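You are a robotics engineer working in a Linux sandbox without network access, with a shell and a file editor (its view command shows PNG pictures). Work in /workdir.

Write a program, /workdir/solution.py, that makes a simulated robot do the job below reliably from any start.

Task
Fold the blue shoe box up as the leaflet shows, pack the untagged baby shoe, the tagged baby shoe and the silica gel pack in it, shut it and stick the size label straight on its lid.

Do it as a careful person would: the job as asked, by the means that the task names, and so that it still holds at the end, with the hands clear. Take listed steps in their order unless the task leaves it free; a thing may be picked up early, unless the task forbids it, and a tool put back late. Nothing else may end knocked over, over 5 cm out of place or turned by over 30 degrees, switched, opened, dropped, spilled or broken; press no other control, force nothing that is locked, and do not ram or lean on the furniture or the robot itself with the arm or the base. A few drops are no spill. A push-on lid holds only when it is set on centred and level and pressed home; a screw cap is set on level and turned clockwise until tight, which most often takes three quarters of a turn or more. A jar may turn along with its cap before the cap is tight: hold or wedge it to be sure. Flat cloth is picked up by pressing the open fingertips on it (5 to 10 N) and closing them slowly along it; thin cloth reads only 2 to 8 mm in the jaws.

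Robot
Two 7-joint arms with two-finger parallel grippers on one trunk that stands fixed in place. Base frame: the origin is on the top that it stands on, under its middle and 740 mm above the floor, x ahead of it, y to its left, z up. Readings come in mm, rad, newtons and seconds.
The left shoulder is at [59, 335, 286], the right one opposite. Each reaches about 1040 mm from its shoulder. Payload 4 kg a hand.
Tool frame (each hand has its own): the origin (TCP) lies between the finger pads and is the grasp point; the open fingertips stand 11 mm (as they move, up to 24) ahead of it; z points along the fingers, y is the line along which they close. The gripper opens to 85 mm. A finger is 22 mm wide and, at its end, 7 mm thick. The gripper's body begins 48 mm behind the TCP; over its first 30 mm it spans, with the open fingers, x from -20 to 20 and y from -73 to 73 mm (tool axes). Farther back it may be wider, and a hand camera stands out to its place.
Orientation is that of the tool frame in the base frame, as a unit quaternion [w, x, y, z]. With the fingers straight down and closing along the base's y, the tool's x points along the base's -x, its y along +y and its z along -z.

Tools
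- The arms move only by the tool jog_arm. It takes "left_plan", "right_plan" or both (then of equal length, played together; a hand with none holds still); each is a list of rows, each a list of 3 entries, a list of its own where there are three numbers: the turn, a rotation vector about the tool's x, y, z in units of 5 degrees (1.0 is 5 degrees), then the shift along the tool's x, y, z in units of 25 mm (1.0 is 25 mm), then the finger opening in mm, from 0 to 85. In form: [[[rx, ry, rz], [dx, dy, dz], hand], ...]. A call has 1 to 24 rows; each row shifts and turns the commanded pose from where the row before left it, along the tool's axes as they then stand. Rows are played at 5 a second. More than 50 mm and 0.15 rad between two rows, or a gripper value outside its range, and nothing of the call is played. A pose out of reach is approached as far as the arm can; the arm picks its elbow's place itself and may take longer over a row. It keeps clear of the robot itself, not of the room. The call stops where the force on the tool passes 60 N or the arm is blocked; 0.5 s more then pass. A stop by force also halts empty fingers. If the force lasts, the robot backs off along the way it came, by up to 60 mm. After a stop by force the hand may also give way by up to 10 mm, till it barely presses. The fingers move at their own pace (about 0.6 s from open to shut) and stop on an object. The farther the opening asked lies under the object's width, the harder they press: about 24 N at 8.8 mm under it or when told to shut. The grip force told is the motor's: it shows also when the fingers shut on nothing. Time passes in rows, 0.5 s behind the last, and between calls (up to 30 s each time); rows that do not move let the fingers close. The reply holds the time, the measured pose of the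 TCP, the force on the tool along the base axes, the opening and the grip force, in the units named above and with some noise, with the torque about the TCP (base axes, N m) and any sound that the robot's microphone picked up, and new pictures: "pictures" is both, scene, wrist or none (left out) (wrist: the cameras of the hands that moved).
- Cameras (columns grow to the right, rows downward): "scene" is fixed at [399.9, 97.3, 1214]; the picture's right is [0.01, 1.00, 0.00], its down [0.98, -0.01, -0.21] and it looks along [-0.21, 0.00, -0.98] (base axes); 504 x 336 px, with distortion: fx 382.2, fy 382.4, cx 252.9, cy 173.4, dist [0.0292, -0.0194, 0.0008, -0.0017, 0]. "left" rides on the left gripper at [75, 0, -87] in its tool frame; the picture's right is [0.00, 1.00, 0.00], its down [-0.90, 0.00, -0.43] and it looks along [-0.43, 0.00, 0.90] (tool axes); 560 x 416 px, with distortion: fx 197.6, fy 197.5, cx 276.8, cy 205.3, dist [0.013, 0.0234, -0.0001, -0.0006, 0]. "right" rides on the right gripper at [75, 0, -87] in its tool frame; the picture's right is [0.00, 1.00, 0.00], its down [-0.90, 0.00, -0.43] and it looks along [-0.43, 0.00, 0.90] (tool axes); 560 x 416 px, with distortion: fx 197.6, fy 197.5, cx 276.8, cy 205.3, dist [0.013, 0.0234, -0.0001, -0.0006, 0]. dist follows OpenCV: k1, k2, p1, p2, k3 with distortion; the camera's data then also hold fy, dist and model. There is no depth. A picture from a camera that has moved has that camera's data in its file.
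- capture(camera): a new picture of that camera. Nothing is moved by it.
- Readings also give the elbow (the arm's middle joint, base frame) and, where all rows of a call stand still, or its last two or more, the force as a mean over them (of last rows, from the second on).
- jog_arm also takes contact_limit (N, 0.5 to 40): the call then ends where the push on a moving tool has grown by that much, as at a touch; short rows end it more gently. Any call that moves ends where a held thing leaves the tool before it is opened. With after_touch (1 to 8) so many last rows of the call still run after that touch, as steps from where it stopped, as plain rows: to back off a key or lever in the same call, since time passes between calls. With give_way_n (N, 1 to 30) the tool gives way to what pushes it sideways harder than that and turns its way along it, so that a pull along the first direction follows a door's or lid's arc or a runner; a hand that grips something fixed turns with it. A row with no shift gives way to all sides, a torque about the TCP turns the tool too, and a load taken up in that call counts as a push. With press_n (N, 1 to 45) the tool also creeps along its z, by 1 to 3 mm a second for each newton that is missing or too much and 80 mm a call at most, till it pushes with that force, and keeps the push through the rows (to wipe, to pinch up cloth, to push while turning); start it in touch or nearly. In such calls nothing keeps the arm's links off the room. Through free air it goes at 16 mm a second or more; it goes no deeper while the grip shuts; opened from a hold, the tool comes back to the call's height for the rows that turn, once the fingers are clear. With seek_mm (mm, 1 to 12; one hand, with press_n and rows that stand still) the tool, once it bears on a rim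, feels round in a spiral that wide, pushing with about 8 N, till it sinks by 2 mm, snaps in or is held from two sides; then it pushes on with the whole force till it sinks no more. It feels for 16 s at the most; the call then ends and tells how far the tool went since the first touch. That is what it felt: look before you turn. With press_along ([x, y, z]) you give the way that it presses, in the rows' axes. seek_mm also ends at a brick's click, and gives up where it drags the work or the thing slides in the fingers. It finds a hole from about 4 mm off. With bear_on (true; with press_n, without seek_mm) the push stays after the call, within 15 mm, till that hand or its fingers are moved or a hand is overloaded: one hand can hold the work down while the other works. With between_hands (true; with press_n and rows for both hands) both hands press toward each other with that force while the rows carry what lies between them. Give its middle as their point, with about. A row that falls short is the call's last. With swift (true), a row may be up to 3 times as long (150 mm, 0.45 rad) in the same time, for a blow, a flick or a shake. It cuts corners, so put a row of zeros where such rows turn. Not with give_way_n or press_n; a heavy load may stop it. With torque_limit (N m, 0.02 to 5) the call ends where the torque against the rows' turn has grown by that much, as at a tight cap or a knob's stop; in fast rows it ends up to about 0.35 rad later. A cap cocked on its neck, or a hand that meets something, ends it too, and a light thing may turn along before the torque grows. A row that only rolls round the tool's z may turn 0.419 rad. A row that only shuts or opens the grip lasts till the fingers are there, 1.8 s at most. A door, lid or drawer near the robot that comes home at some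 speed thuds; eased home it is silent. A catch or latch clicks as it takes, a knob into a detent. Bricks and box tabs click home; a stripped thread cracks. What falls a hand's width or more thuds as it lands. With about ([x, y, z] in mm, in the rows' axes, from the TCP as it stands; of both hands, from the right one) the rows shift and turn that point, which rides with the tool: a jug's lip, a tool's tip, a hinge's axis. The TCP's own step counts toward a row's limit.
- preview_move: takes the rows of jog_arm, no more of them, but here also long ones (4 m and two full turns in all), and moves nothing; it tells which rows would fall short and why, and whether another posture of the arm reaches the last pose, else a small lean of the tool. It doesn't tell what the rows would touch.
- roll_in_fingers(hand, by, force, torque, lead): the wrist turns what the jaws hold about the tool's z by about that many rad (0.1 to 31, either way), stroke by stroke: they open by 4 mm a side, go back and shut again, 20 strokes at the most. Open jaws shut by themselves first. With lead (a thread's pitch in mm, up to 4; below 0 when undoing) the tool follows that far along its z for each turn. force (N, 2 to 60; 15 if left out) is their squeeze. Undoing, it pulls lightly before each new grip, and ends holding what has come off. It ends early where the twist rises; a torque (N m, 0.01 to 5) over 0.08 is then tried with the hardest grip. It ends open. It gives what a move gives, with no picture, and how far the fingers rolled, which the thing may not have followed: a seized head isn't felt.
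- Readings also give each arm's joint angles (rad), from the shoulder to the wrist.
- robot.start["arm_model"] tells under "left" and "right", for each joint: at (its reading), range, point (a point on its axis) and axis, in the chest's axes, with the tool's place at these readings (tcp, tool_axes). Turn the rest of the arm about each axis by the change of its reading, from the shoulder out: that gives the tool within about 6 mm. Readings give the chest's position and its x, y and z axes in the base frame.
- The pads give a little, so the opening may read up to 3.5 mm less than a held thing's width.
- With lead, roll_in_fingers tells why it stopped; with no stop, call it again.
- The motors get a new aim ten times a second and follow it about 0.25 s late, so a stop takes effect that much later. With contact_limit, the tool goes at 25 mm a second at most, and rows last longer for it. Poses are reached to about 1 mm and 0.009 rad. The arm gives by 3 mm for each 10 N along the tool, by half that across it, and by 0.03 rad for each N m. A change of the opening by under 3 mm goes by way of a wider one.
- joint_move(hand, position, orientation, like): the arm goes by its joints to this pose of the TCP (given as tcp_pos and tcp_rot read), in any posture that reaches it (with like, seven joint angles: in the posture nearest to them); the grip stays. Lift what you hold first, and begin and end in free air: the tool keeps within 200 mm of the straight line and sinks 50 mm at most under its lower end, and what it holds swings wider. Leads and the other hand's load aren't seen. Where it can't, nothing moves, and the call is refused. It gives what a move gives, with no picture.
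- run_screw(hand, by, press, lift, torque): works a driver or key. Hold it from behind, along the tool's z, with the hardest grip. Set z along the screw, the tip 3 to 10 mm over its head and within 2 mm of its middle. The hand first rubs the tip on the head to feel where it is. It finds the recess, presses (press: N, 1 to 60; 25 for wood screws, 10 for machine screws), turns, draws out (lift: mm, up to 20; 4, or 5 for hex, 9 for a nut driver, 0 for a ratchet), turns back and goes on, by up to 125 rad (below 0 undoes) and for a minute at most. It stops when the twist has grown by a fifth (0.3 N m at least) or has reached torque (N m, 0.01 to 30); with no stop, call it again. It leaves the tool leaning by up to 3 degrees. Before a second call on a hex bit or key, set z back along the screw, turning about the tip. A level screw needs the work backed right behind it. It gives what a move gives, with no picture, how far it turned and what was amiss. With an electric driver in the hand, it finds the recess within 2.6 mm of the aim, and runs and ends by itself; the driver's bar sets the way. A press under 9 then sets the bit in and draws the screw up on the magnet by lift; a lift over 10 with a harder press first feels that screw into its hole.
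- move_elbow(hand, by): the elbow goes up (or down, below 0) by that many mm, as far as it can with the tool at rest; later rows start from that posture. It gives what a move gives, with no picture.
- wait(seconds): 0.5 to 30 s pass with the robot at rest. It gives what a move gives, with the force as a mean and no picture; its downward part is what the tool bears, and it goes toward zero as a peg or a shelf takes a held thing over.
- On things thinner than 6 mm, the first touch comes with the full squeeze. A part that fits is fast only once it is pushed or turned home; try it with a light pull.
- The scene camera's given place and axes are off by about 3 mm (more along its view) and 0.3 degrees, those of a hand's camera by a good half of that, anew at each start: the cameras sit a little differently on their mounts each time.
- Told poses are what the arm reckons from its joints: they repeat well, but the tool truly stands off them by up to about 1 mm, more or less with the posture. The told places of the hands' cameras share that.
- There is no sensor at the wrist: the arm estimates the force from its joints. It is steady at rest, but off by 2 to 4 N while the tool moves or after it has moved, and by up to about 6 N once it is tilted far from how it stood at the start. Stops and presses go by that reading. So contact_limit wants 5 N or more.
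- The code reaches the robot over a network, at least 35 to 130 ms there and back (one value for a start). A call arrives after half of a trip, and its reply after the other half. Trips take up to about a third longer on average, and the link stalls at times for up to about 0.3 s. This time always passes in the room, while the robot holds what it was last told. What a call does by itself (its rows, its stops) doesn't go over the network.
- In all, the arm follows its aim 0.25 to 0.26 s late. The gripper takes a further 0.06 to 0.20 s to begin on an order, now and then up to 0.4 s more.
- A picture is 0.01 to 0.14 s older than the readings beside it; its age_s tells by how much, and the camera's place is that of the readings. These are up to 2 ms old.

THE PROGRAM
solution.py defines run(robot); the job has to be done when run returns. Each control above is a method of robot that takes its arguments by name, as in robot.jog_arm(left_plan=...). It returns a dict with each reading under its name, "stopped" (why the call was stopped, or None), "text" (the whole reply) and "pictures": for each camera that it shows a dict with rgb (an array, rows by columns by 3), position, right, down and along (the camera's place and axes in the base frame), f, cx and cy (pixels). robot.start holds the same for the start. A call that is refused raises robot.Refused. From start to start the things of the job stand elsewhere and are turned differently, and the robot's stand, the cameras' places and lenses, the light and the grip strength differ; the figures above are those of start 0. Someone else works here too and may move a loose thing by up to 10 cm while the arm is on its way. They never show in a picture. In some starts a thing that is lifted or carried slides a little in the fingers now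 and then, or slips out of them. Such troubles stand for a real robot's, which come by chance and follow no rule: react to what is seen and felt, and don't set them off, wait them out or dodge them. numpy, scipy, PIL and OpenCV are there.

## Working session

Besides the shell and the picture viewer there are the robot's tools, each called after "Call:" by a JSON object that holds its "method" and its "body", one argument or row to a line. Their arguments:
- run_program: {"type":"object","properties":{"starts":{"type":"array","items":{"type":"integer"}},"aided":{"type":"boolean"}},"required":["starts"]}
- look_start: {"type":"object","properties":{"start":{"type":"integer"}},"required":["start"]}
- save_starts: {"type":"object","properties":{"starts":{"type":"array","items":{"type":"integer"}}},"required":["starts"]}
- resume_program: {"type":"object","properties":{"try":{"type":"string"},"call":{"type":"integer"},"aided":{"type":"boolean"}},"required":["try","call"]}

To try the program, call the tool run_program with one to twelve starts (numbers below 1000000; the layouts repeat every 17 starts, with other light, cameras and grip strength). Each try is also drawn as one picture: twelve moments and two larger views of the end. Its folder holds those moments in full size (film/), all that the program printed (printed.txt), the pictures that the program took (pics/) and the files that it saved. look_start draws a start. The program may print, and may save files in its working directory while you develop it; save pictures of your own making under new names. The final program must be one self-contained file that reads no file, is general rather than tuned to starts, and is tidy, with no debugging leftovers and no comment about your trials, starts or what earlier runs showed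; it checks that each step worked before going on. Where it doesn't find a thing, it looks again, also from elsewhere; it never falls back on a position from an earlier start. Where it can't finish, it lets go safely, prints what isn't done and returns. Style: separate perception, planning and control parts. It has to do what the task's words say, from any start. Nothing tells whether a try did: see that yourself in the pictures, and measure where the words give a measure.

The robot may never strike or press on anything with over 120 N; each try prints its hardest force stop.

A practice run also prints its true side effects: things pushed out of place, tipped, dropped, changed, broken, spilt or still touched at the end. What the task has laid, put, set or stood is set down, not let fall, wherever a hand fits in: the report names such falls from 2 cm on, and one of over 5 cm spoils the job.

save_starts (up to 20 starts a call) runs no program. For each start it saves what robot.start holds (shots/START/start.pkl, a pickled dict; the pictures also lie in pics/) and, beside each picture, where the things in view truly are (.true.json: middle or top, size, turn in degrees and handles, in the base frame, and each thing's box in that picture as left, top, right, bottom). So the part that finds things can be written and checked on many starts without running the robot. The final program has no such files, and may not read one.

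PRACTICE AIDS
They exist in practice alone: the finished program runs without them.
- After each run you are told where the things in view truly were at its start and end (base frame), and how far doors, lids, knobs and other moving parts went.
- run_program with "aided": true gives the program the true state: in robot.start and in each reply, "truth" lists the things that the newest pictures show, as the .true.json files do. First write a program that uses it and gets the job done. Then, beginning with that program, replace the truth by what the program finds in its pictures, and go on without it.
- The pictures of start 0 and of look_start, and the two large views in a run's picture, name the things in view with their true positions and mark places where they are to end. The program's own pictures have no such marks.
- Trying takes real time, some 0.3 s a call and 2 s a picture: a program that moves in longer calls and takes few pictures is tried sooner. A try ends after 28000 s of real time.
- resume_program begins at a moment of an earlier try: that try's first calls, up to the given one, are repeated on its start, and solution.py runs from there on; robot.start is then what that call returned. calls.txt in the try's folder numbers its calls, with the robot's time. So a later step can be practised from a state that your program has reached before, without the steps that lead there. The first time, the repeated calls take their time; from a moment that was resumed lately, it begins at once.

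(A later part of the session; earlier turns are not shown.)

```bash
cd /workdir; cut -c1-190 runs/058_start16/log.txt | sed -n '/== 1 /,$p'
```

```text
== 1 put the blank in reach call 22 t58
  PLAN choose_place (1, array([415.,  25.,  90.])) 2s
  PLAN pushers [('left', array([140. ,   3.8,  23.2])), ('right', array([-140. ,   10. ,   21.1]))] 0s
 23 t65 push_blank> 15 l [277. 231. 133.] r33 r [263. -49. 134.] r-78
 24 t66 push_blank 6 l e[ 0.4 -0.   5.7] F[ 0.  0. 18.] w0.0 r43 r e[ 1.1 -0.1  5.7] F[-3.  3. 20.] w0.0 r-92
 26 t74 push_blank 30 l e[ 0.2  0.1 -1. ] F[-1.  1. -0.] w0.0 r37 r e[ 0.6 -0.3 -0.8] F[ 1.  2. -2.] w0.0 r-63
  LOOK#15 push_blank moved[ -3.5 -10.3   0.4] err[-0.9 -0.8 -0.3] q0.95 n444 0.4s 
  PLAN pushers [('left', array([140. ,  10. ,  21.1])), ('right', array([-140. ,   10. ,   21.1]))] 0s
 29 t76 push_blank> 2 l [355. 190. 134.] r45 r [354. -90. 134.] r-65
 30 t78 push_blank 6 l e[0.4 0.4 6.2] F[-0.  5. 21.] w0.0 r58 r e[ 0.4 -0.5  5.9] F[-1.  2. 18.] w0.0 r-76
 31 t82 push_blank 18 l e[0.4 1.1 0.4] F[-0.  1.  0.] w0.0 r45 r e[ 0.8 -0.1 -0.2] F[ 3.  0. -1.] w0.0 r-58
  LOOK#17 push_blank moved[-0.4 -5.8  0.3] err[-1.2 -0.2  0.2] q0.95 n473 0.4s 
== 2 fold up the front and back walls call 33 t82
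 34 t85 fold_front_wall> 12 l [533.  76. 143.] r120 r [386.   3. 133.] r-69
  LOOK#19 fold_front_wall moved[ 0.8 -0.3 -0. ] err[-0.4 -0.5  0.2] q0.96 n511 0.3s front?=-2/0 
 37 t88 fold_front_wall 7 r e[ 0.3 -0.2  8.6] F[-5.  5. 23.] w0.0 r-77
 38 t90 lift_edge 11 l e[ 0.9 -4.   0.9] F[-1. -8.  0.] w56.4 r119
 39 t91 lift_edge 1 l e[ 1.5 -5.3  0.7] F[-2. -9. -1.] w56.4 r119
 40 t93 lift_edge 6 l e[ 2.7 -5.1  1. ] F[ 2. -8. -3.] w56.8 r119
 41 t95 lift_edge 7 l e[ 0.2  0.7 -0.9] F[-1.  1.  2.] w55.6 r115
  LOOK#21 fold_front_wall moved[1.2 0.8 0.9] err[-0.2 -1.7  0.1] q0.91 n272 0.6s front?=18/18 
 44 t100 fold_front_wall 20 l e[-0.1 -4.   6.8] F[ 2. -3. 14.] w56.8 r131
 46 t115 fold_front_wall 8 l e[ 0.5  0.6 -0.1] F[-0.  1.  1.] w40.8 r123
 47 t116 fold_front_wall 6 r e[ 1.1  0.1 -1. ] F[ 1.  1. -1.] w0.0 r-69
  LOOK#23 fold_front_wall moved[0.2 1.6 0.4] err[-1.  -0.1 -0.5] q0.92 n521 0.4s front?=87/87 rfe=4/-12 lfe=-13/-12 
 50 t123 fold_back_wall> 24 r [ 313. -121.  143.] r80
 51 t126 fold_back_wall> 14 l [383.  82. 133.] r47
  LOOK#25 fold_back_wall moved[1.  0.9 0.1] err[ 0.1  0.8 -0.5] q0.88 n527 0.4s front=86/87 rfe=7/-12 lbe?=2/0 
 54 t128 fold_back_wall 6 l e[0.3 0.6 8.7] F[ 4.  5. 26.] w0.0 r49
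 55 t131 lift_edge 10 r e[-5.4 -0.4  0.2] F[-9. -1.  6.] w56.4 r65
 56 t133 lift_edge 6 r e[-5.9  0.6 -1.4] F[-11.   2.   3.] w56.0 r67
 57 t135 lift_edge 7 r e[ 1.3  0.  -0.8] F[ 0. -0. -1.] w54.8 r74
 58 t140 fold_back_wall 21 r e[ 1.  -0.4 -0.3] F[-1.  3.  1.] w2.8 r-7
 59 t145 fold_back_wall 19 r e[0.3 0.2 2.2] F[-1.  4.  6.] w3.2 r91
 60 t146 fold_back_wall 3 r e[ 0.2 -0.  11. ] F[-4.  6. 27.] w3.2 r92
 61 t148 fold_back_wall 6 l e[-0.3  0.7 -0.8] F[-1.  1. -0.] w0.0 r47
== 3 fold the first side wall call 61 t148
 62 t149 fold_ears> 5 l [400. 246. 131.] r-2
  LOOK#27 fold_ears moved[ 0.5 -2.  -0.7] err[ 0.6 -0.2 -0.2] q0.76 n304 0.5s front=86/- back=89/- lfe=0/-12 lbe=55/56 
 66 t157 fold_ears 30 l e[-0.1  0.9 -1.4] F[1. 0. 0.] w0.0 r8
  LOOK#29 fold_ears moved[-0.4 -3.1 -0.9] err[ 0.3 -0.3 -0.2] q0.91 n311 0.4s front=86/87 back=89/87 rfe=-10/-12 rbe?=80/- lfe=-13/-12 lbe=56/56 
 70 t165 fold_ears 32 l e[ 0.1  0.2 -1.5] F[-0.  1.  1.] w58.4 r105
  LOOK#31 fold_ears moved[0.4 1.6 0.6] err[ 0.7  0.2 -0.6] q0.90 n355 0.5s front=86/- back=88/- rfe?=50/55 rbe=79/- lfe=0/-12 lbe=57/56 
 74 t173 fold_ears 28 l e[ 0.9  0.6 -1.7] F[0. 0. 1.] w54.0 r108
 75 t176 fold_ears> 12 l [387. 284. 143.] r7
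  LOOK#33 fold_ears moved[0.6 0.5 0.3] err[ 1.3 -0.2 -0.3] q0.94 n332 0.4s front=87/- back=88/87 rfe?=79/- rbe?=80/- lfe=0/-12 lbe=57/56 
 78 t177 raise_side_wall> 1 l [385. 284. 143.] r7
 79 t180 lift_edge 10 l e[5.1 0.4 0.7] F[10.  0.  5.] w56.8 r13
 80 t181 lift_edge 6 l e[ 6.5  0.7 -0.5] F[13.  1.  3.] w56.8 r14
 81 t184 lift_edge 8 l e[ 0.4  0.1 -1.1] F[0. 0. 2.] w55.2 r-14
 82 t188 raise_side_wall 17 l e[ 1.5  0.7 -1.2] F[2. 1. 0.] w2.8 r23
 83 t193 raise_side_wall 21 l e[ 0.1  0.7 -1. ] F[-2. -1.  1.] w0.0 r-10
  LOOK#35 raise_side_wall moved[-0.5 -0.2  0. ] err[ 0.8 -0.5 -0.2] q0.96 n413 0.6s front=86/- back=88/87 rfe=77/- rbe=80/- ro?=36/- rt=31/1 ri?=4/33 lfe=-14/-12 lbe=55/56 
  ASSIST ri
 87 t203 latch_side_wall 38 l e[ 1.  -0.3 -0.2] F[-1. -0.  4.] w42.8 r29
 88 t205 latch_side_wall 7 l e[-1.5 -0.1  1.3] F[-4.  2.  8.] w16.8 r35
   ! 89 ['stopped in row 3 (left hand): the held thing left the tool; the commanded pose is now the measured one']
 91 t210 latch_side_wall 12 l e[ 0.5 -0.7  1.1] F[ 1. -1. -1.] w13.6 r35
   ! 92 ['stopped in row 11 (left hand): the held thing left the tool; the commanded pose is now the measured one']
   ! 94 ['heard: click, click']
 94 t215 latch_side_wall 13 l e[ 0.6  0.2 -2.2] F[ 4. -0. -1.] w9.6 r35
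 95 t220 latch_side_wall 13 l e[ 0.2  0.9 -2.7] F[ 1.  1. -2.] w10.4 r34
== 4 fold the second side wall call 95 t220
 96 t222 change_hold 7 l e[ 0.9 -0.1 -2.1] F[3. 1. 2.] w9.6 r34
 98 t232 change_hold 41 r e[ 0.   0.2 -1.2] F[1. 1. 0.] w0.0 r-22
  LOOK#37 change_hold moved[-2.6 -1.4 -0.4] err[-1.8 -1.8 -0.6] q0.90 n332 0.5s front=87/86 back=84/85 rfe=88/90 rbe=90/90 ro=88/90 rt=90/91 ri=90/90 lbe?=49/- 
  PLAN choose_place (-1, array([415.,  50.,  90.])) 0s
 101 t236 slide_box> 11 r [ 330. -560.  330.] r-3
 102 t237 slide_box 1 l e[-0.1  0.4 -1.8] F[-1.  2.  1.] w9.6 r31
 103 t238 change_hold 2 l e[-0.1  0.2  1.1] F[-0.  3.  8.] w9.6 r31
 104 t242 fold_ears> 12 r [ 418. -146.  132.] r-28
  LOOK#39 fold_ears moved[-2.3 -0.  -0.1] err[-1.3 -0.  -0.1] q0.87 n304 0.6s front=86/86 back=86/85 rfe=90/90 rbe=90/90 ro=88/90 rt=90/91 ri=90/90 lbe=49/49 
 107 t247 fold_ears 22 r e[ 0.3  0.  -3.4] F[-1.  0.  1.] w0.0 r-23
  LOOK#41 fold_ears moved[ 1.6 -2.   0.1] err[ 0.3 -2.  -0. ] q0.88 n253 0.8s front=87/86 back=84/85 rfe=90/90 rbe=90/90 ro=90/90 rt=90/91 ri=90/90 lfe=-1/-46 lbe?=80/- 
 111 t256 fold_ears 32 r e[ 0.7  0.3 -2.5] F[0. 1. 0.] w58.0 r-116
  LOOK#43 fold_ears moved[-1.2  1.9 -0.3] err[-0.9 -0.1 -0.3] q0.92 n298 0.7s front=84/85 back=85/85 rfe=90/90 rbe=90/90 ro=88/90 rt=90/90 ri=90/90 lfe?=51/52 lbe=80/- 
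 115 t264 fold_ears 28 r e[-0.2  0.2 -2.4] F[-1.  0.  1.] w54.4 r-119
 116 t267 fold_ears> 12 r [ 394. -201.  143.] r-24
  LOOK#45 fold_ears moved[-0.6 -0.3  0.1] err[-1.5 -0.3 -0.2] q0.98 n298 0.7s front=91/91 back=86/85 rfe=90/90 rbe=90/90 ro=88/90 rt=90/90 ri=90/90 lfe?=80/- lbe?=80/- 
 119 t268 raise_side_wall> 1 r [ 394. -202.  143.] r-24
 120 t271 lift_edge 10 r e[-4.2  1.   0.7] F[-7. -1.  8.] w55.6 r-32
 121 t272 lift_edge 1 r e[-4.7  1.4  0.6] F[-8.  0.  6.] w56.0 r-32
 122 t274 lift_edge 6 r e[-4.1  2.4 -2.3] F[-8.  1.  1.] w55.6 r-33
 123 t276 lift_edge 8 r e[-0.1  1.4 -2. ] F[1. 1. 1.] w54.4 r-8
 124 t280 raise_side_wall 17 r e[-0.2  1.  -1.8] F[1. 1. 0.] w3.2 r-38
 125 t286 raise_side_wall 21 r e[ 0.2  0.5 -2. ] F[2. 0. 2.] w0.0 r-6
  LOOK#47 raise_side_wall moved[ 1.5 -1.2  0.2] err[-1.  -0.5 -0. ] q0.98 n399 0.7s front=88/90 back=86/85 rfe=89/90 rbe=90/90 ro=89/90 rt=90/90 ri=90/90 lfe=80/- lbe=80/- lo?=36/- lt=32/3 l
  ASSIST li
 129 t296 latch_side_wall 38 r e[-0.8  0.6 -1.4] F[1. 2. 3.] w43.6 r-40
 130 t298 latch_side_wall 7 r e[1.5 0.8 0.8] F[ 3. -0.  7.] w15.6 r-44
   ! 131 ['stopped in row 3 (right hand): the held thing left the tool; the commanded pose is now the measured one']
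 132 t302 latch_side_wall 12 r e[-0.4 -0.3  0.8] F[ 1. -0. -2.] w13.6 r-44
   ! 133 ['heard: click, click']
 133 t305 latch_side_wall 13 r e[-0.3 -0.1 -0.2] F[-2.  1. -2.] w9.6 r-44
 134 t308 latch_side_wall 13 r e[0.3 0.1 0.7] F[0. 2. 0.] w10.8 r-44
== 5 set the box ready for packing call 134 t308
 135 t310 finish_folding 8 r e[0.2 0.9 1.1] F[ 2. -1. -1.] w29.6 r-43
 136 t311 finish_folding 2 l e[ 0.   0.  -0.3] F[0. 1. 0.] w9.6 r32
  LOOK#49 finish_folding moved[-1.2  0.  -0. ] err[-1.2  0.5 -0.1] q0.98 n285 0.6s front=89/- back=84/- rfe=89/90 rbe=90/90 ro=89/90 rt=90/90 ri=90/91 lfe=90/90 lbe=90/- lo=89/90 lt=89/88 li
  PLAN choose_place (1, array([295., 125.,  80.])) 1s
 139 t317 slide_box> 15 r [ 330. -560.  330.] r3
 140 t319 slide_box 9 l e[0.1 0.7 0.9] F[0. 0. 1.] w9.6 r23
 141 t321 finish_folding 5 l e[-0.4 -0.1  1. ] F[-1.  2.  0.] w30.4 r20
 142 t326 view_box> 15 l [352. 277. 241.] r11 r [297. -38. 241.] r-14
  LOOK#51 finish_folding moved[-0.9 -0.2 -0.1] err[ 0.3 -1.  -0.1] q0.97 n481 0.4s front=90/- back=84/- rfe=90/90 rbe=90/- ro=90/90 rt=90/89 ri=90/91 lfe=90/90 lbe=90/- lo=89/90 lt=90/88 li=
  PLAN choose_packing (1, {'untagged shoe': -1, 'tagged shoe': 1, 'silica gel pack': 0}) 1s
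== 6 pack the untagged shoe call 144 t326
 145 t330 pack> 9 r [ 337. -281.  166.] r-34 l [330. 560. 330.] r-2
  SEE#53 untagged shoe True (array([ 357.7, -308.1, -113.5]), array([ 1.3,  2.4, -0.5])) ([356.0, -306.0, 31.0], -113.0, 0)
 147 t334 pack 15 r e[ 0.7 -0.6  0.9] F[ 1.  1. -1.] w7.6 r-35
 148 t339 pack 16 r e[ 0.1 -1.4  1.9] F[ 1.  1. -1.] w7.6 r3
  LOOK#54 pack moved[ 7.4 65.  -5.4] err[ 7.9 64.  -5.5] q0.33 n121 0.9s front=88/90 back=97/85 rfe=90/- rbe=90/- ro=92/- rt=90/- ri=90/- lfe=89/90 lbe=91/90 lo=85/90 lt=91/88 li=91/91 
  ASSIST frame
 151 t341 pack 2 r e[-0.  -1.1  1.4] F[1. 1. 1.] w7.6 r2
 152 t345 pack 7 r e[ 0.1 -1.   1.2] F[1. 2. 0.] w7.6 r-2
 153 t348 pack 9 r e[ 0.6 -0.4  0.5] F[-0.  0.  1.] w18.0 r4
  INBOX untag [-24.4 -28.7 -92. ] z[3.0, 65.0] tilt0
== 7 pack the tagged shoe call 153 t348
 155 t355 pack> 26 l [  35. -146.  166.] r116 r [ 330. -560.  330.] r2
  SEE#56 tagged shoe True (array([   9.8, -170. ,  105. ]), array([-1.7,  1.6,  2. ])) ([11.0, -168.0, 31.0], 103.0, 0)
 157 t359 pack 15 l e[ 0.1 -0.3 -1.8] F[-1.  0. -1.] w8.0 r119
 158 t364 pack 17 l e[-0.1 -0.1 -0.1] F[-0.  1.  0.] w8.0 r-22
  LOOK#57 pack moved[-0.8  1.4 -0.2] err[-0.8  1.4 -0.2] q0.95 n163 0.3s front=89/- back=86/- rfe=90/- rbe=90/- ro=90/- rt=90/- ri=90/- lfe=90/- lbe=90/90 lo=91/90 lt=90/88 li=90/91 
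 160 t365 pack 2 l e[-0.4  0.5 -0.4] F[-1.  0.  0.] w8.0 r-20
 161 t369 pack 7 l e[-0.   0.2  0.2] F[-1.  1.  2.] w8.0 r-8
 162 t372 pack 9 l e[-0.9 -1.1  0.2] F[1. 0. 1.] w18.4 r-25
  INBOX untag [-24.2 -29.7 -91. ] z[3.0, 65.0] tilt0 tagge [-24.6  30.2 -89. ] z[3.0, 65.0] tilt0
== 8 pack the silica gel pack call 162 t372
 163 t377 pack> 24 l [ 156. -243.  138.] r161 r [ 330. -560.  330.] r2
  SEE#58 silica gel pack True (array([ 157.3, -242.9,   -8.8]), array([-0.4,  0.8,  0.2])) ([157.0, -242.0, 13.0], 171.0, 0)
 165 t378 pack> 1 l [ 157. -243.  138.] r161 r [ 330. -560.  330.] r2
  SEE#59 silica gel pack True (array([ 157.5, -242.9,  171.3]), array([-0.7,  0.8,  0.3])) ([157.0, -242.0, 13.0], 171.0, 0)
 167 t380 pack> 1 l [ 158. -243.  138.] r161 r [ 330. -560.  330.] r2
  SEE#60 silica gel pack True (array([ 157.3, -242.9,   -8.8]), array([-0.5,  0.9,  0.2])) ([157.0, -242.0, 13.0], 171.0, 0)
 169 t381 pack> 1 l [ 157. -243.  138.] r161 r [ 330. -560.  330.] r2
  SEE#61 silica gel pack True (array([ 157.3, -242.9,   -8.9]), array([-0.5,  0.9,  0.1])) ([157.0, -242.0, 13.0], 171.0, 0)
 171 t385 pack 15 l e[-0.2  0.3 -2.9] F[-1.  1.  1.] w40.0 r160
 172 t389 pack 15 l e[-0.5 -0.1  0. ] F[-1.  1.  0.] w40.0 r109
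  LOOK#62 pack moved[ 1.1 -1.4  0.4] err[ 0.3 -0.1  0.2] q1.00 n187 0.3s front=90/90 back=86/85 rfe=90/- rbe=90/90 ro=89/90 rt=90/89 ri=90/91 lfe=90/- lbe=90/- lo=90/- lt=90/- li=90/- 
 174 t390 pack 2 l e[-0.8  0.1  0.3] F[-1.  1.  1.] w40.0 r108
 175 t394 pack 7 l e[0.1 0.3 0.2] F[-1.  0.  2.] w40.0 r106
 176 t397 pack 8 l e[-0.6 -0.1  1.3] F[-1.  1. -0.] w48.0 r110
  INBOX untag [-24.2 -29.7 -91. ] z[3.0, 65.0] tilt0 tagge [-24.6  30.2 -89. ] z[3.0, 65.0] tilt0 silic [70.2 -0.8 91. ] z[3.0, 28.0] tilt0
== 9 shut the box call 176 t397
 177 t402 fold_flap> 16 r [177.   2. 321.] r-95 l [371. 217. 142.] r14
  LOOK#63 fold_flap moved[-2.   1.  -0.7] err[-1.7  1.  -0.5] q0.94 n417 0.3s front=93/90 back=79/- lid=9/- rfe=90/90 rbe=90/90 ro=89/90 rt=89/89 ri=90/91 lfe=90/- lbe=88/- lo=90/- lt=91/- l
 180 t405 fold_flap 7 l e[-0.5  0.6  0.2] F[-1.  1.  2.] w9.6 r16
 181 t409 fold_flap 8 r e[ 1.2 -0.5  0.7] F[1. 0. 3.] w2.8 r-68
 183 t416 fold_flap 32 r e[-0.2 -0.3 -1. ] F[0. 1. 1.] w30.0 r-106
 184 t418 fold_flap 5 l e[-0.3 -0.3  1.5] F[0. 2. 1.] w30.4 r14
 185 t422 shut_lid> 13 l [241. 322. 235.] r39 r [173. -45. 235.] r-147
  LOOK#65 shut_lid moved[ 2.3 -0.1 -0.2] err[2.7 0.3 0.3] q0.87 n236 0.5s front=90/- back=84/- flap?=56/55 rfe=90/- rbe=90/90 ro=89/- rt=90/87 ri=90/- lfe=90/- lbe=90/90 lo=90/90 lt=90/88 li
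  TIGHT shut_lid  right reach 25 at 3/8 [184. -17. 171.] [ 280.   15. -172.] roll 172 at 3
 188 t426 shut_lid 8 l e[-0.6 -0.   2. ] F[-0.  0.  2.] w2.8 r34 r e[ 0.8 -0.1 -0.5] F[1. 1. 0.] w2.8 r-174
 189 t431 shut_lid 23 l e[ 0.1 -1.5  0.6] F[-0. -1.  3.] w2.8 r11 r e[-0.2 -0.3  0.3] F[-0.  3.  4.] w2.8 r-51
  TIGHT shut_lid  left reach -11 at 4/8 [385. 203. 130.] [623. 113.   4.] roll 4 at 4
 190 t434 shut_lid 8 l e[-0.5 -0.5  0.6] F[-1.  1.  1.] w20.0 r5
 191 t438 shut_lid 20 l e[-1.5 -0.6 -0.1] F[ 1. -0.  2.] w85.2 r162
 192 t441 shut_lid 11 r e[-0.4 -0.3 -1.3] F[ 2. -0. -0.] w85.2 r-51
 194 t451 shut_lid 44 l e[-1.  -0.9 -0.1] F[0. 1. 0.] w85.2 r62
  LOOK#67 shut_lid moved[ 0.6 16.5  0.6] err[-0.6 -0.2 -0.2] q1.00 n529 0.6s front=88/90 back=87/- lid=93/94 flap=87/86 rfe=90/- rbe=90/- rw=89/88 ro=89/- rt=90/86 ri=90/94 lfe=90/90 lbe=90/
 197 t456 shut_lid 18 l e[-0.5 -0.4 -0.1] F[-0.  0. -0.] w85.2 r61
 198 t459 view_box> 8 l [335. 281. 241.] r60 r [278. -34. 241.] r-69
  LOOK#69 shut_lid moved[ 0.5 -0.4  0.2] err[-0.1 -0.7  0. ] q0.99 n614 0.5s front=89/- back=88/- lid?=94/95 flap=87/- rfe=86/- rbe=90/- rw=89/88 ro=90/90 rt=90/86 ri=90/95 lfe=90/90 lbe=86/
  INBOX untag [-24.3 -34.8 -90. ] z[3.0, 65.0] tilt0 tagge [-25.3  28.  -88. ] z[3.0, 65.0] tilt0 silic [71.7 -3.6 91. ] z[3.0, 28.0] tilt0
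== 10 stick the label on call 200 t459
  PLAN choose_labelling Labelling(hand='left', camera=0, skew=0, tilt=45, place=Frame(x=20, y=0, yaw=0)) 0s
 201 t464 peel_label> 15 l [412. 515. 159.] r105 r [ 330. -560.  330.] r-1
  SEE#71 size label True (array([327.2, 459.2, 123.9]), array([ 0.9, -0.8, -0.1])) ([327.0, 458.0, 75.0], 124.0, 0)
 203 t468 peel_label 15 l e[ 0.1 -0.9  2.6] F[ 1. -0.  1.] w0.0 r107
 204 t469 peel_label 3 l e[-0.2 -0.5  2.4] F[0. 1. 0.] w0.0 r107
 206 t472 peel_label 2 l e[-0.2 -1.   2.6] F[1. 0. 2.] w0.0 r107
 208 t474 peel_label 2 l e[-0.3 -0.3  3. ] F[0. 1. 0.] w0.0 r107
 210 t477 peel_label 2 l e[-0.3 -0.9  3.2] F[-0.  1.  2.] w0.0 r107
 212 t479 peel_label 2 l e[-0.9 -1.2  2.6] F[ 0.  1. -0.] w0.0 r107
 214 t482 peel_label 2 l e[-0.1 -1.3  2.9] F[0. 0. 0.] w0.0 r107
 216 t484 peel_label 1 l e[-0.4 -1.1  2.2] F[0. 0. 1.] w0.0 r107
 218 t486 peel_label 2 l e[-0.9 -0.9  2.6] F[1. 1. 1.] w0.0 r107
 220 t489 peel_label 2 l e[-0.7 -0.7  2.6] F[-0.  1.  1.] w0.0 r107
 222 t492 peel_label 2 l e[-0.8 -0.9  2.1] F[-0.  1.  1.] w0.0 r107
 224 t494 peel_label 2 l e[-0.5 -0.7  2.7] F[ 2. -0.  1.] w0.0 r107
 226 t496 peel_label 2 l e[-0.5 -0.8  2.6] F[-1.  0.  1.] w0.0 r107
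 228 t499 peel_label 2 l e[-0.5 -0.7  2.8] F[0. 0. 0.] w0.0 r107
 230 t501 peel_label 2 l e[-0.9 -1.1  2.3] F[1. 1. 3.] w0.0 r107
 232 t504 peel_label 2 l e[-0.8 -0.6  2. ] F[1. 1. 2.] w0.0 r107
 233 t505 peel_label 1 l e[-1.2 -1.5  2.5] F[1. 1. 0.] w0.0 r107
 235 t513 stick_label> 28 r [192. 164. 236.] r51
  LOOK#72 stick_label moved[-0.   1.2 -0.1] err[-0.1  0.5 -0.1](old) q0.96 n279 0.3s front=92/- back=88/87 lid=94/95 flap=87/- rfe=90/- rbe=90/90 rw=89/88 ro=89/90 rt=89/86 ri=90/95 lfe=90/-
 237 t516 stick_label> 9 l [329. 140. 204.] r124
 241 t522 stick_label 25 l e[-1.  -1.2 -0.2] F[0. 1. 1.] w0.0 r123
 244 t526 stick_label 10 r e[ 0.3 -2.5  7.5] F[-5.  2. 15.] w0.0 r43
 246 t532 stick_label 26 l e[-0.7 -1.3 -0.4] F[0. 0. 2.] w8.0 r120
 247 t536 stick_label> 13 l [330. 560. 330.] r12
 252 t560 stick_label 102 r e[ 0.8 -2.2 -0.1] F[1. 2. 0.] w0.0 r51
 253 t563 view_box> 11 l [334. 281. 241.] r22 r [278. -34. 241.] r16
  LOOK#77 stick_label moved[ 5.3 -2.2 -0.2] err[ 2.  -1.3 -0.2](old) q0.97 n465 0.5s front=90/90 back=86/- lid=93/95 flap=87/- rfe=90/- rbe=90/90 rw=89/88 ro=90/90 rt=90/85 ri=90/95 lfe=90/-
 256 t568 label> 17 l [330. 560. 330.] r12 r [ 330. -560.  330.] r-1
  INBOX untag [-24.5 -33.8 -91. ] z[3.0, 65.0] tilt0 tagge [-25.3  28.  -88. ] z[3.0, 65.0] tilt0 silic [71.7 -3.6 91. ] z[3.0, 28.0] tilt0
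== END call 256 t568
```

View /workdir/runs/058_start16/film.png

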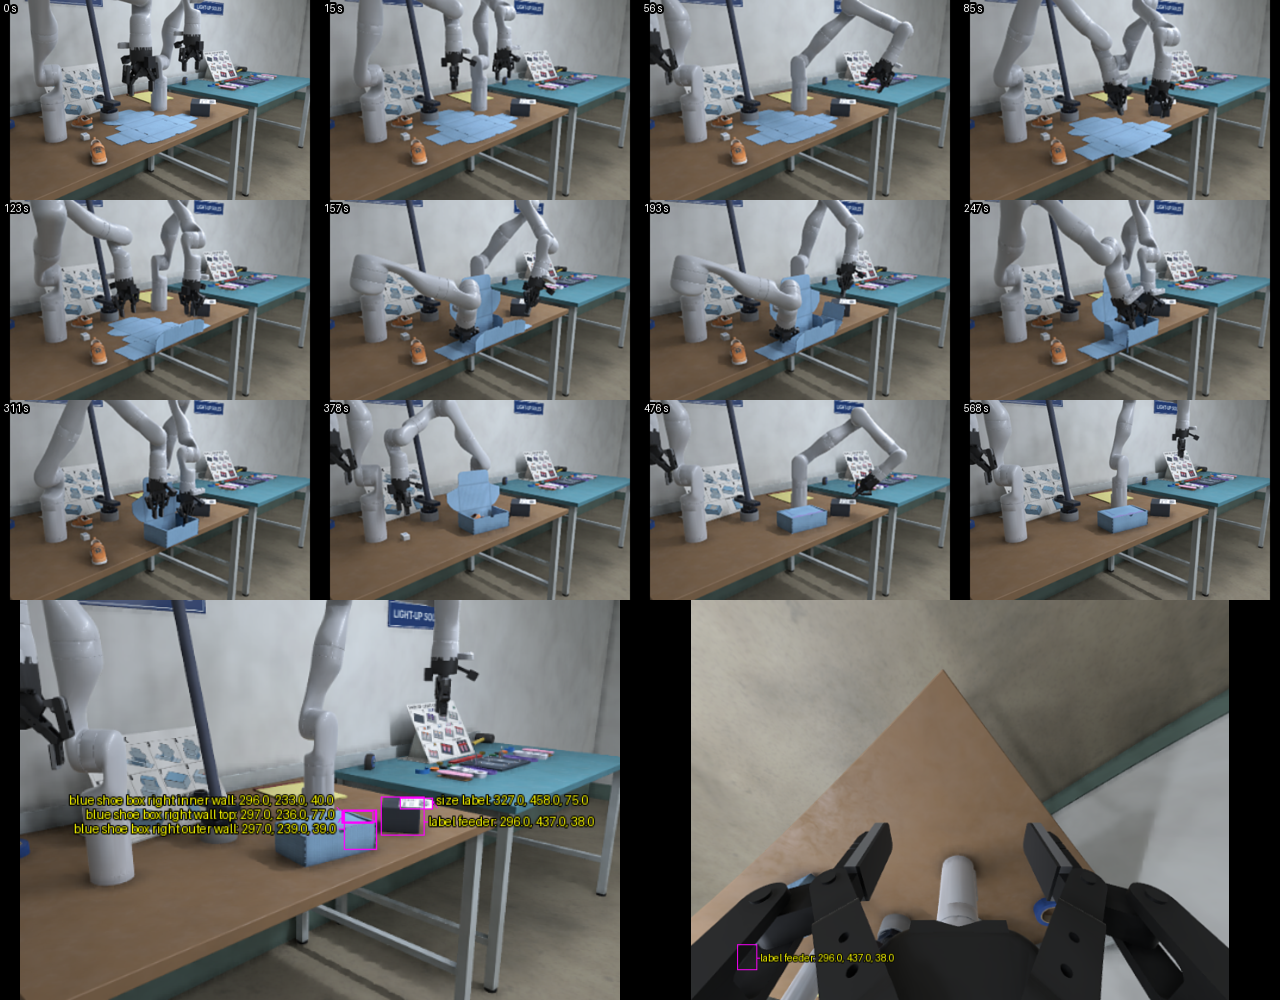

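```bash
cd /workdir; ls -l --time-style=full-iso runs/058_start16/ runs/057_start0/log.txt solution.py| cut -c24-; ls src; grep -n -i "label" src/z*.py | head -40
```

```text
t   4932 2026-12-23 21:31:21.826941531 +0000 runs/057_start0/log.txt
t 107678 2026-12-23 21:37:59.557725470 +0000 solution.py



t    4916 1970-01-01 00:00:00.000000000 +0000 calls.txt
t    4096 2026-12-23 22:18:57.070813305 +0000 film
t 1349122 1970-01-01 00:00:00.000000000 +0000 film.png
t   17591 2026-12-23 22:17:59.542815889 +0000 log.txt
t  184898 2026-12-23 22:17:59.602815886 +0000 looks.z
t    4096 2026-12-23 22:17:48.202995094 +0000 pics
t       4 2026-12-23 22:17:59.542815889 +0000 printed.txt
t  107678 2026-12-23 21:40:32.177269565 +0000 solution.py
t    1143 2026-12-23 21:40:33.074916775 +0000 state0.z
t   24721 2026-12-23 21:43:21.102909229 +0000 state1.z
t   24853 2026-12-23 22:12:08.822831639 +0000 state10.z
t   24892 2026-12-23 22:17:59.542815889 +0000 state11.z
t   24718 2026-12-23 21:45:07.802904437 +0000 state2.z
t   25009 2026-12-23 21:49:30.422892643 +0000 state3.z
t   25034 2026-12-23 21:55:35.938876228 +0000 state4.z
t   24902 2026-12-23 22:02:46.402856897 +0000 state5.z
t   24990 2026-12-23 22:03:58.858853643 +0000 state6.z
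t   24943 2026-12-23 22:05:09.258850481 +0000 state7.z
t   24931 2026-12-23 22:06:21.182847251 +0000 state8.z
t   24884 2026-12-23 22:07:36.814843855 +0000 state9.z
m.py
x0.py
x1.py
x2.py
x3.py
x4.py
x5.py
xlib.py
y1.py
y1b.py
y2.py
y3.py
y4.py
y5.py
y6.py
y7.py
ylib.py
z1.py
z2.py
z3.py
z4.py
z5.py
src/z2.py:69:def label(x,u,F0,l0=55,dp=13):
src/z2.py:72:    def rep(s): t=x.T['size label']; x.p(s,t['centre'],t['yaw'],t['tilt'],t['foot_top_z'],x.T.get('label feeder',{}).get('centre'))
```

```bash
cd /workdir; for s in 9 0; do echo "=========== $s"; cut -c1-130 runs/058_start$s/log.txt | grep -E "==|ASSIST|TIGHT|TROUBLE|!|INBOX|SEE|PLAN|LOOK"| sed -n '/== 1 /,$p' | grep -v "PLAN pushers" ; done | cut -c1-120
```

```text
=========== 9
== 1 put the blank in reach call 19 t48
  PLAN choose_place (-1, array([ 400., -150.,   90.])) 1s
  LOOK#15 push_blank moved[ 8.8 -8.3  1.1] err[ 0.3 -0.1  0.2] q0.95 n490 0.4s 
  LOOK#17 push_blank moved[ 0.4 -2.1  0.2] err[ 0.2 -0.7 -0.2] q0.97 n454 0.4s 
== 2 fold up the front and back walls call 30 t68
  LOOK#19 fold_front_wall moved[ 0.  -0.1  0.1] err[ 0.3 -0.7 -0.1] q0.95 n505 0.3s front?=0/0 
  LOOK#21 fold_front_wall moved[-0.9  1.3 -0.8] err[ 0.3 -0.4  0.1] q0.95 n294 0.4s front?=19/18 
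  LOOK#23 fold_front_wall moved[-1.8  1.3 -1.1] err[-0.5 -1.1  0. ] q0.97 n570 0.5s front?=86/86 rfe=-9/-10 lfe=-9/-10 
  LOOK#25 fold_back_wall moved[0.4 1.1 0. ] err[-0.1 -0.1  0. ] q0.93 n546 0.5s front=86/86 rbe?=-1/0 lfe=6/-10 
  TIGHT fold_back_wall  left reach 86 at 1/21 [300.  -7.  34.] [341.   3. 146.] roll 172 at 5
== 3 fold the first side wall call 59 t135
  LOOK#27 fold_ears moved[-1.5 -1.2 -0.1] err[-0.6 -0.3 -0. ] q0.76 n296 0.6s front=86/- back=84/- rfe=-0/-10 rbe=54/56 
  LOOK#29 fold_ears moved[1.5 0.1 0.1] err[ 0.9 -0.2  0.1] q0.92 n285 0.5s front=85/86 back=85/85 rfe=-11/-10 rbe=55/56 
  LOOK#31 fold_ears moved[-0.5 -0.1 -0. ] err[ 0.5 -0.3  0. ] q0.90 n349 0.5s front=87/- back=85/- rfe=0/-10 rbe=54/56 l
  LOOK#33 fold_ears moved[-0.1  0.5 -0.2] err[ 0.4  0.2 -0.2] q0.92 n311 0.5s front=87/- back=86/85 rfe=0/-10 rbe=54/56 
  LOOK#35 raise_side_wall moved[ 0.4 -0.1  0.1] err[ 0.7  0.2 -0.1] q0.90 n383 0.6s front=86/- back=85/85 rfe=-0/-10 rbe
  ASSIST li
   ! 87 ['stopped in row 3 (right hand): the held thing left the tool; the commanded pose is now the measured one']
   ! 90 ['stopped in row 3 (right hand): the held thing left the tool; the commanded pose is now the measured one']
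   ! 92 ['stopped in row 6 (right hand): the held thing left the tool; the commanded pose is now the measured one']
   ! 94 ['heard: click, click']
== 4 fold the second side wall call 95 t210
  LOOK#37 change_hold moved[ 1.8 -2.3  0.1] err[ 0.5 -0.1 -0. ] q0.90 n323 0.6s front=86/85 back=84/85 rbe?=50/49 lfe=90
  PLAN choose_place (1, []) 0s
  LOOK#39 fold_ears moved[ 1.  -1.9  0.1] err[-0.6 -0.   0.1] q0.80 n280 0.8s front=87/85 back=86/85 rbe=49/49 lfe=90/90
  LOOK#41 fold_ears moved[ 1.  -2.3 -0.1] err[ 0.4 -1.3 -0. ] q0.89 n255 0.6s front=86/85 back=85/85 rfe=-3/-46 rbe?=80/
  LOOK#43 fold_ears moved[-0.2  1.2 -0.1] err[ 0.1 -0.1 -0.1] q0.91 n288 0.6s front=86/86 back=84/85 rfe?=50/53 rbe=80/-
  LOOK#45 fold_ears moved[ 0.8  0.6 -0.1] err[ 1.   0.4 -0.2] q0.96 n297 0.7s front=89/90 back=85/85 rfe?=78/- rbe?=80/-
  LOOK#47 raise_side_wall moved[-0.4 -1.1  0.3] err[ 0.5 -0.7  0.1] q0.98 n404 0.6s front=89/89 back=85/85 rfe=76/- rbe=
  ASSIST ri
   ! 129 ['stopped in row 3 (left hand): the held thing left the tool; the commanded pose is now the measured one']
   ! 131 ['stopped in row 7 (left hand): the held thing left the tool; the commanded pose is now the measured one']
   ! 134 ['heard: click, click']
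== 5 set the box ready for packing call 135 t296
  LOOK#49 finish_folding moved[ 0.3 -2.2  0. ] err[-0.3  0.1  0.1] q0.96 n284 0.4s front=88/- back=85/- rfe=90/90 rbe=90
  PLAN choose_place (-1, array([ 295., -125.,  100.])) 1s
  LOOK#51 finish_folding moved[ 1.7 -2.8  0.2] err[ 0.1 -0.5  0.2] q0.99 n471 0.4s front=89/- back=84/- rfe=89/90 rbe=90
  PLAN choose_packing (1, {'untagged shoe': -1, 'tagged shoe': 1, 'silica gel pack': 0}) 0s
== 6 pack the untagged shoe call 145 t314
  SEE#53 untagged shoe True (array([ 287.7, -713.4, -174.6]), array([ 1.4,  1.2, -1.6])) ([289.0, -712.0, 31.0], -173.0,
  LOOK#54 pack moved[-0.7  1.2  0. ] err[-0.6  0.8  0.2] q0.91 n131 0.3s front=89/89 back=86/- rfe=90/- rbe=90/- ro=89/-
  INBOX untag [-25.1 -27.1 -91. ] z[3.0, 65.0] tilt0
== 7 pack the tagged shoe call 154 t338
  SEE#55 tagged shoe True (array([ 156.9, -555.3, -107.6]), array([ 0.3, -0. ,  0.4])) ([157.0, -555.0, 31.0], -108.0, 0
  LOOK#56 pack moved[ 1.3 -1.3 -0.4] err[ 0.7 -0.5 -0.2] q0.95 n189 0.3s front=90/- back=85/- rfe=90/- rbe=90/- ro=90/- 
  INBOX untag [-25.8 -31.  -90. ] z[3.0, 65.0] tilt0 tagge [-24.4  28.7 -88. ] z[3.0, 65.0] tilt0
== 8 pack the silica gel pack call 162 t358
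  SEE#57 silica gel pack True (array([   7.7, -504.8,   40.7]), array([-0.2,  1.7, -0.3])) ([9.0, -506.0, 13.0], 41.0, 0
  LOOK#58 pack moved[ 2.9  3.6 -1.2] err[ 3.6  3.  -1.3] q1.00 n32 0.2s front=88/- back=85/- rfe=90/90 rbe=90/90 ro=90/9
  ASSIST frame
  INBOX untag [-25.8 -31.  -90. ] z[3.0, 65.0] tilt0 tagge [-24.4  28.7 -88. ] z[3.0, 65.0] tilt0 silic [ 65.7  -1.4 -90
== 9 shut the box call 170 t381
  LOOK#59 fold_flap moved[0.2 1.  0.1] err[0.2 1.  0.1] q0.95 n446 0.5s front=89/89 back=82/- rfe=90/- rbe=90/- ro=89/- 
  LOOK#61 shut_lid moved[-8.8 -9.8  2.3] err[-0.7  0.9  0.4] q0.91 n283 0.4s front=90/- back=86/- flap?=55/54 rfe=90/- r
  TIGHT shut_lid  left reach 35 at 5/8 [194.   9. 171.] [290.  15. 174.] roll 174 at 3
  TIGHT shut_lid  right reach -23 at 4/8 [ 401. -206.  130.] [638. 116.  -2.] roll 3 at 7
  LOOK#63 shut_lid moved[-1.5 16.6 -0.1] err[-0.  -0.3 -0.7] q1.00 n599 0.5s front=88/89 back=87/- lid=94/93 flap=87/86 
  LOOK#65 shut_lid moved[ 0.4 -0.5 -0. ] err[ 0.3 -0.8 -0.8] q0.99 n564 0.5s front=89/- back=87/- lid?=94/- flap=87/- rf
  INBOX untag [-25.6 -35.2 -90. ] z[3.0, 65.0] tilt0 tagge [-25.   25.3 -89. ] z[3.0, 65.0] tilt0 silic [ 68.4 -10.6 -92
== 10 stick the label on call 194 t442
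  PLAN choose_labelling Labelling(hand='left', camera=0, skew=0, tilt=45, place=Frame(x=20, y=0, yaw=0)) 0s
  SEE#67 size label True (array([186.4, 102.7,  56.1]), array([ 0.8, -0. , -0.9])) ([186.0, 102.0, 75.0], 57.0, 0)
   ! 211 ['stopped in row 1 (left hand): the held thing left the tool; the commanded pose is now the measured one']
   ! 230 ['right hand out of reach, approached as far as the arm can: row 20 (row 20: the arm would meet the other arm; 
  TROUBLE Trouble('a pose was out of reach') ['label', 'stick_label', 'travel', '<lambda>', '_', 'play']
=========== 0
== 1 put the blank in reach call 20 t46
  PLAN choose_place (1, array([370., 175.,  90.])) 1s
  LOOK#15 push_blank moved[-4.4 -9.6 -2.3] err[ 0.3  0.1 -0.1] q0.88 n407 0.4s 
  LOOK#17 push_blank moved[-3.  -8.6 -1.1] err[ 0.2  0.  -0.4] q0.76 n331 0.4s 
  LOOK#19 push_blank moved[ 1.4 -1.6 -0.4] err[0.7 0.1 0. ] q0.71 n286 0.4s 
== 2 fold up the front and back walls call 36 t78
  LOOK#21 fold_front_wall moved[-1.1  0.2 -0.1] err[-0.5  0.4 -0.1] q0.67 n355 0.4s front?=-1/0 
  LOOK#23 fold_front_wall moved[1.4 1.3 1. ] err[-0.  -0.4 -0.1] q0.75 n220 0.4s front?=18/18 
  LOOK#25 fold_front_wall moved[0.2 2.8 0.8] err[-0.8  0.5 -0.3] q0.90 n538 0.4s front?=87/86 rfe=-10/-10 lfe=-11/-10 
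  LOOK#27 fold_back_wall moved[ 1.8 -0.6  0.3] err[ 0.9 -0.2 -0. ] q0.81 n471 0.6s front=86/86 rfe=9/-10 lbe?=-0/0 
== 3 fold the first side wall call 64 t145
  LOOK#29 fold_ears moved[ 0.4 -1.  -0.1] err[ 0.3 -0.2 -0.1] q0.75 n275 0.6s front=86/- back=87/- lfe=0/-10 lbe=56/56 
  LOOK#31 fold_ears moved[-0.5 -3.6 -1.2] err[-0.2 -0.8 -0.3] q0.89 n292 0.5s front=86/86 back=88/87 rfe=-8/-10 rbe?=80/
  LOOK#33 fold_ears moved[-0.6  4.2  1.2] err[ 0.3 -0.5 -0.1] q0.89 n336 0.5s front=86/- back=87/87 rfe?=50/56 rbe=79/- 
  LOOK#35 fold_ears moved[ 2.1 -0.3  0.1] err[ 1.3 -0.8  0. ] q0.93 n322 0.9s front=87/- back=87/87 rfe?=78/- rbe?=80/- 
  LOOK#37 raise_side_wall moved[-0.2 -1.  -0.4] err[ 1.2  0.2 -0.4] q0.91 n363 0.6s front=85/- back=87/87 rfe=77/- rbe=8
  ASSIST ri
   ! 92 ['stopped in row 3 (left hand): the held thing left the tool; the commanded pose is now the measured one']
   ! 94 ['stopped in row 11 (left hand): the held thing left the tool; the commanded pose is now the measured one']
   ! 97 ['heard: click, click', 'stopped in row 9 (left hand): the held thing left the tool; the commanded pose is now t
== 4 fold the second side wall call 100 t221
  LOOK#39 change_hold moved[-1.  -0.6 -0.3] err[-0.8  0.6  0.3] q0.90 n338 0.6s front=85/85 back=84/84 rfe=89/90 rbe=90/
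  PLAN choose_place (-1, array([355., 200.,  90.])) 0s
  LOOK#41 fold_ears moved[-1.  -0.5 -0.1] err[-0.   0.5 -0.1] q0.86 n304 0.6s front=84/85 back=86/84 rfe=90/90 rbe=90/90
  LOOK#43 fold_ears moved[ 0.5 -0.9 -0.1] err[ 0.5 -0.3 -0.2] q0.89 n252 0.6s front=85/85 back=85/84 rfe=91/90 rbe=90/90
  LOOK#45 fold_ears moved[ 0.7 -0.6 -0. ] err[ 1.2  0.1 -0.2] q0.89 n285 0.6s front=84/85 back=84/84 rfe=91/90 rbe=90/90
  LOOK#47 fold_ears moved[-1.9  0.8 -0. ] err[-0.7 -0.2 -0.2] q0.96 n288 0.6s front=91/90 back=85/84 rfe=90/90 rbe=90/90
  LOOK#49 raise_side_wall moved[ 0.1 -0.2  0.2] err[-0.6  0.6 -0.1] q0.98 n406 0.6s front=88/89 back=85/84 rfe=90/90 rbe
  ASSIST li
   ! 135 ['stopped in row 4 (right hand): the held thing left the tool; the commanded pose is now the measured one']
   ! 136 ['stopped in row 6 (right hand): the held thing left the tool; the commanded pose is now the measured one']
   ! 138 ['stopped in row 11 (right hand): the held thing left the tool; the commanded pose is now the measured one']
   ! 140 ['heard: click, click', 'stopped in row 11 (right hand): the held thing left the tool; the commanded pose is no
   ! 141 ['stopped in row 3 (right hand): the held thing left the tool; the commanded pose is now the measured one']
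   ! 142 ['stopped in row 3 (right hand): the held thing left the tool; the commanded pose is now the measured one']
== 5 set the box ready for packing call 144 t319
  LOOK#51 finish_folding moved[-0.8 -1.2  0.1] err[-0.4  0.4  0. ] q0.97 n337 0.6s front=90/- back=84/- rfe=90/90 rbe=90
  PLAN choose_place (1, array([295., 125.,  80.])) 1s
  LOOK#53 finish_folding moved[-2.5 -0.5 -0.2] err[ 0.3  1.  -0.2] q0.97 n450 0.4s front=89/- back=84/- rfe=90/90 rbe=90
  PLAN choose_packing (1, {'untagged shoe': -1, 'tagged shoe': 1, 'silica gel pack': 0}) 1s
== 6 pack the untagged shoe call 154 t338
  SEE#55 untagged shoe True (array([ 238.8, -276.7,  -35.7]), array([ 0.7,  2.1, -0.7])) ([237.0, -278.0, 31.0], -35.0, 
  LOOK#56 pack moved[ 0.4 -0.8 -0.2] err[ 0.8  0.2 -0.4] q0.93 n148 0.3s front=89/89 back=86/- rfe=90/- rbe=90/- ro=90/-
  INBOX untag [-25.6 -27.9 -92. ] z[3.0, 65.0] tilt0
== 7 pack the tagged shoe call 162 t361
  SEE#57 tagged shoe True (array([ 230.2, -121.5,   88.1]), array([-0.5, -0.2,  2.1])) ([230.0, -121.0, 31.0], 86.0, 0)
  LOOK#58 pack moved[0.2 0.  0.3] err[ 1.   0.2 -0.1] q0.97 n169 0.2s front=89/- back=85/- rfe=90/- rbe=90/- ro=90/- rt=
  INBOX untag [-24.9 -31.8 -90. ] z[3.0, 65.0] tilt0 tagge [-22.1  27.6 -89. ] z[3.0, 65.0] tilt0
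== 8 pack the silica gel pack call 170 t382
  SEE#59 silica gel pack True (array([ 93.8, -73.8, -52.1]), array([ 1.1, -0.5, -0.1])) ([94.0, -75.0, 13.0], 128.0, 0)
  SEE#60 silica gel pack True (array([ 94. , -74. , 127.8]), array([ 0.8, -0.6, -0.2])) ([94.0, -75.0, 13.0], 128.0, 0)
  SEE#61 silica gel pack True (array([ 93.9, -73.9, 127.6]), array([ 0.9, -0.6, -0.4])) ([94.0, -75.0, 13.0], 128.0, 0)
  LOOK#62 pack moved[ 1.2 -0.3 -0. ] err[ 2.1 -0.1 -0.1] q0.71 n90 0.4s front=89/- back=85/- rfe=90/90 rbe=90/90 ro=90/9
  INBOX untag [-24.9 -31.8 -90. ] z[3.0, 65.0] tilt0 tagge [-22.1  27.6 -89. ] z[3.0, 65.0] tilt0 silic [73.5 -2.3  0. ]
== 9 shut the box call 182 t405
  LOOK#63 fold_flap moved[-2.1  1.2 -0.1] err[ 0.1  1.1 -0.2] q0.96 n463 0.5s front=91/89 back=80/- rfe=90/90 rbe=90/90 
  LOOK#65 shut_lid moved[ 1.6 -0.6 -0.2] err[ 1.7  0.5 -0.4] q0.83 n291 0.5s front=90/- back=83/- flap?=53/55 rfe=90/- r
  TIGHT shut_lid  left reach -12 at 4/8 [387. 203. 130.] [624. 113.   4.] roll 4 at 4
  LOOK#67 shut_lid moved[-1.5 10.8 -0. ] err[-0.8 -0.1 -0.4] q1.00 n610 0.6s front=87/89 back=86/- lid=94/94 flap=87/85 
  LOOK#69 shut_lid moved[0.6 0.5 0. ] err[-0.2  0.5 -0.4] q1.00 n616 0.6s front=89/- back=87/- lid?=94/- flap=87/- rfe=8
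  INBOX untag [-25.3 -34.9 -90. ] z[3.0, 65.0] tilt0 tagge [-23.1  27.4 -89. ] z[3.0, 65.0] tilt0 silic [76.2 -5.9  0. ]
== 10 stick the label on call 206 t467
  PLAN choose_labelling Labelling(hand='left', camera=0, skew=0, tilt=45, place=Frame(x=20, y=0, yaw=0)) 0s
  SEE#71 size label True (array([261.2, 594.1,  75.9]), array([ 0.1, -0.1, -0.1])) ([261.0, 594.0, 75.0], 76.0, 0)
   ! 212 ['stopped in row 1 (left hand): the held thing left the tool; the commanded pose is now the measured one']
  LOOK#72 stick_label moved[-0.8 -0.4 -0.1] err[-1.   0.  -0.5] q0.97 n277 0.3s front=91/- back=88/86 lid=94/96 flap=87/
  LOOK#77 stick_label moved[ 3.8 -1.1 -0.1] err[ 1.6 -0.3  0.5] q0.98 n479 0.6s front=90/- back=86/- lid=93/- flap=87/- 
  INBOX untag [-23.7 -35.2 -89. ] z[3.0, 65.0] tilt0 tagge [-22.6  27.2 -88. ] z[3.0, 65.0] tilt0 silic [77.2 -4.3  1. ]
== END call 266 t582
```

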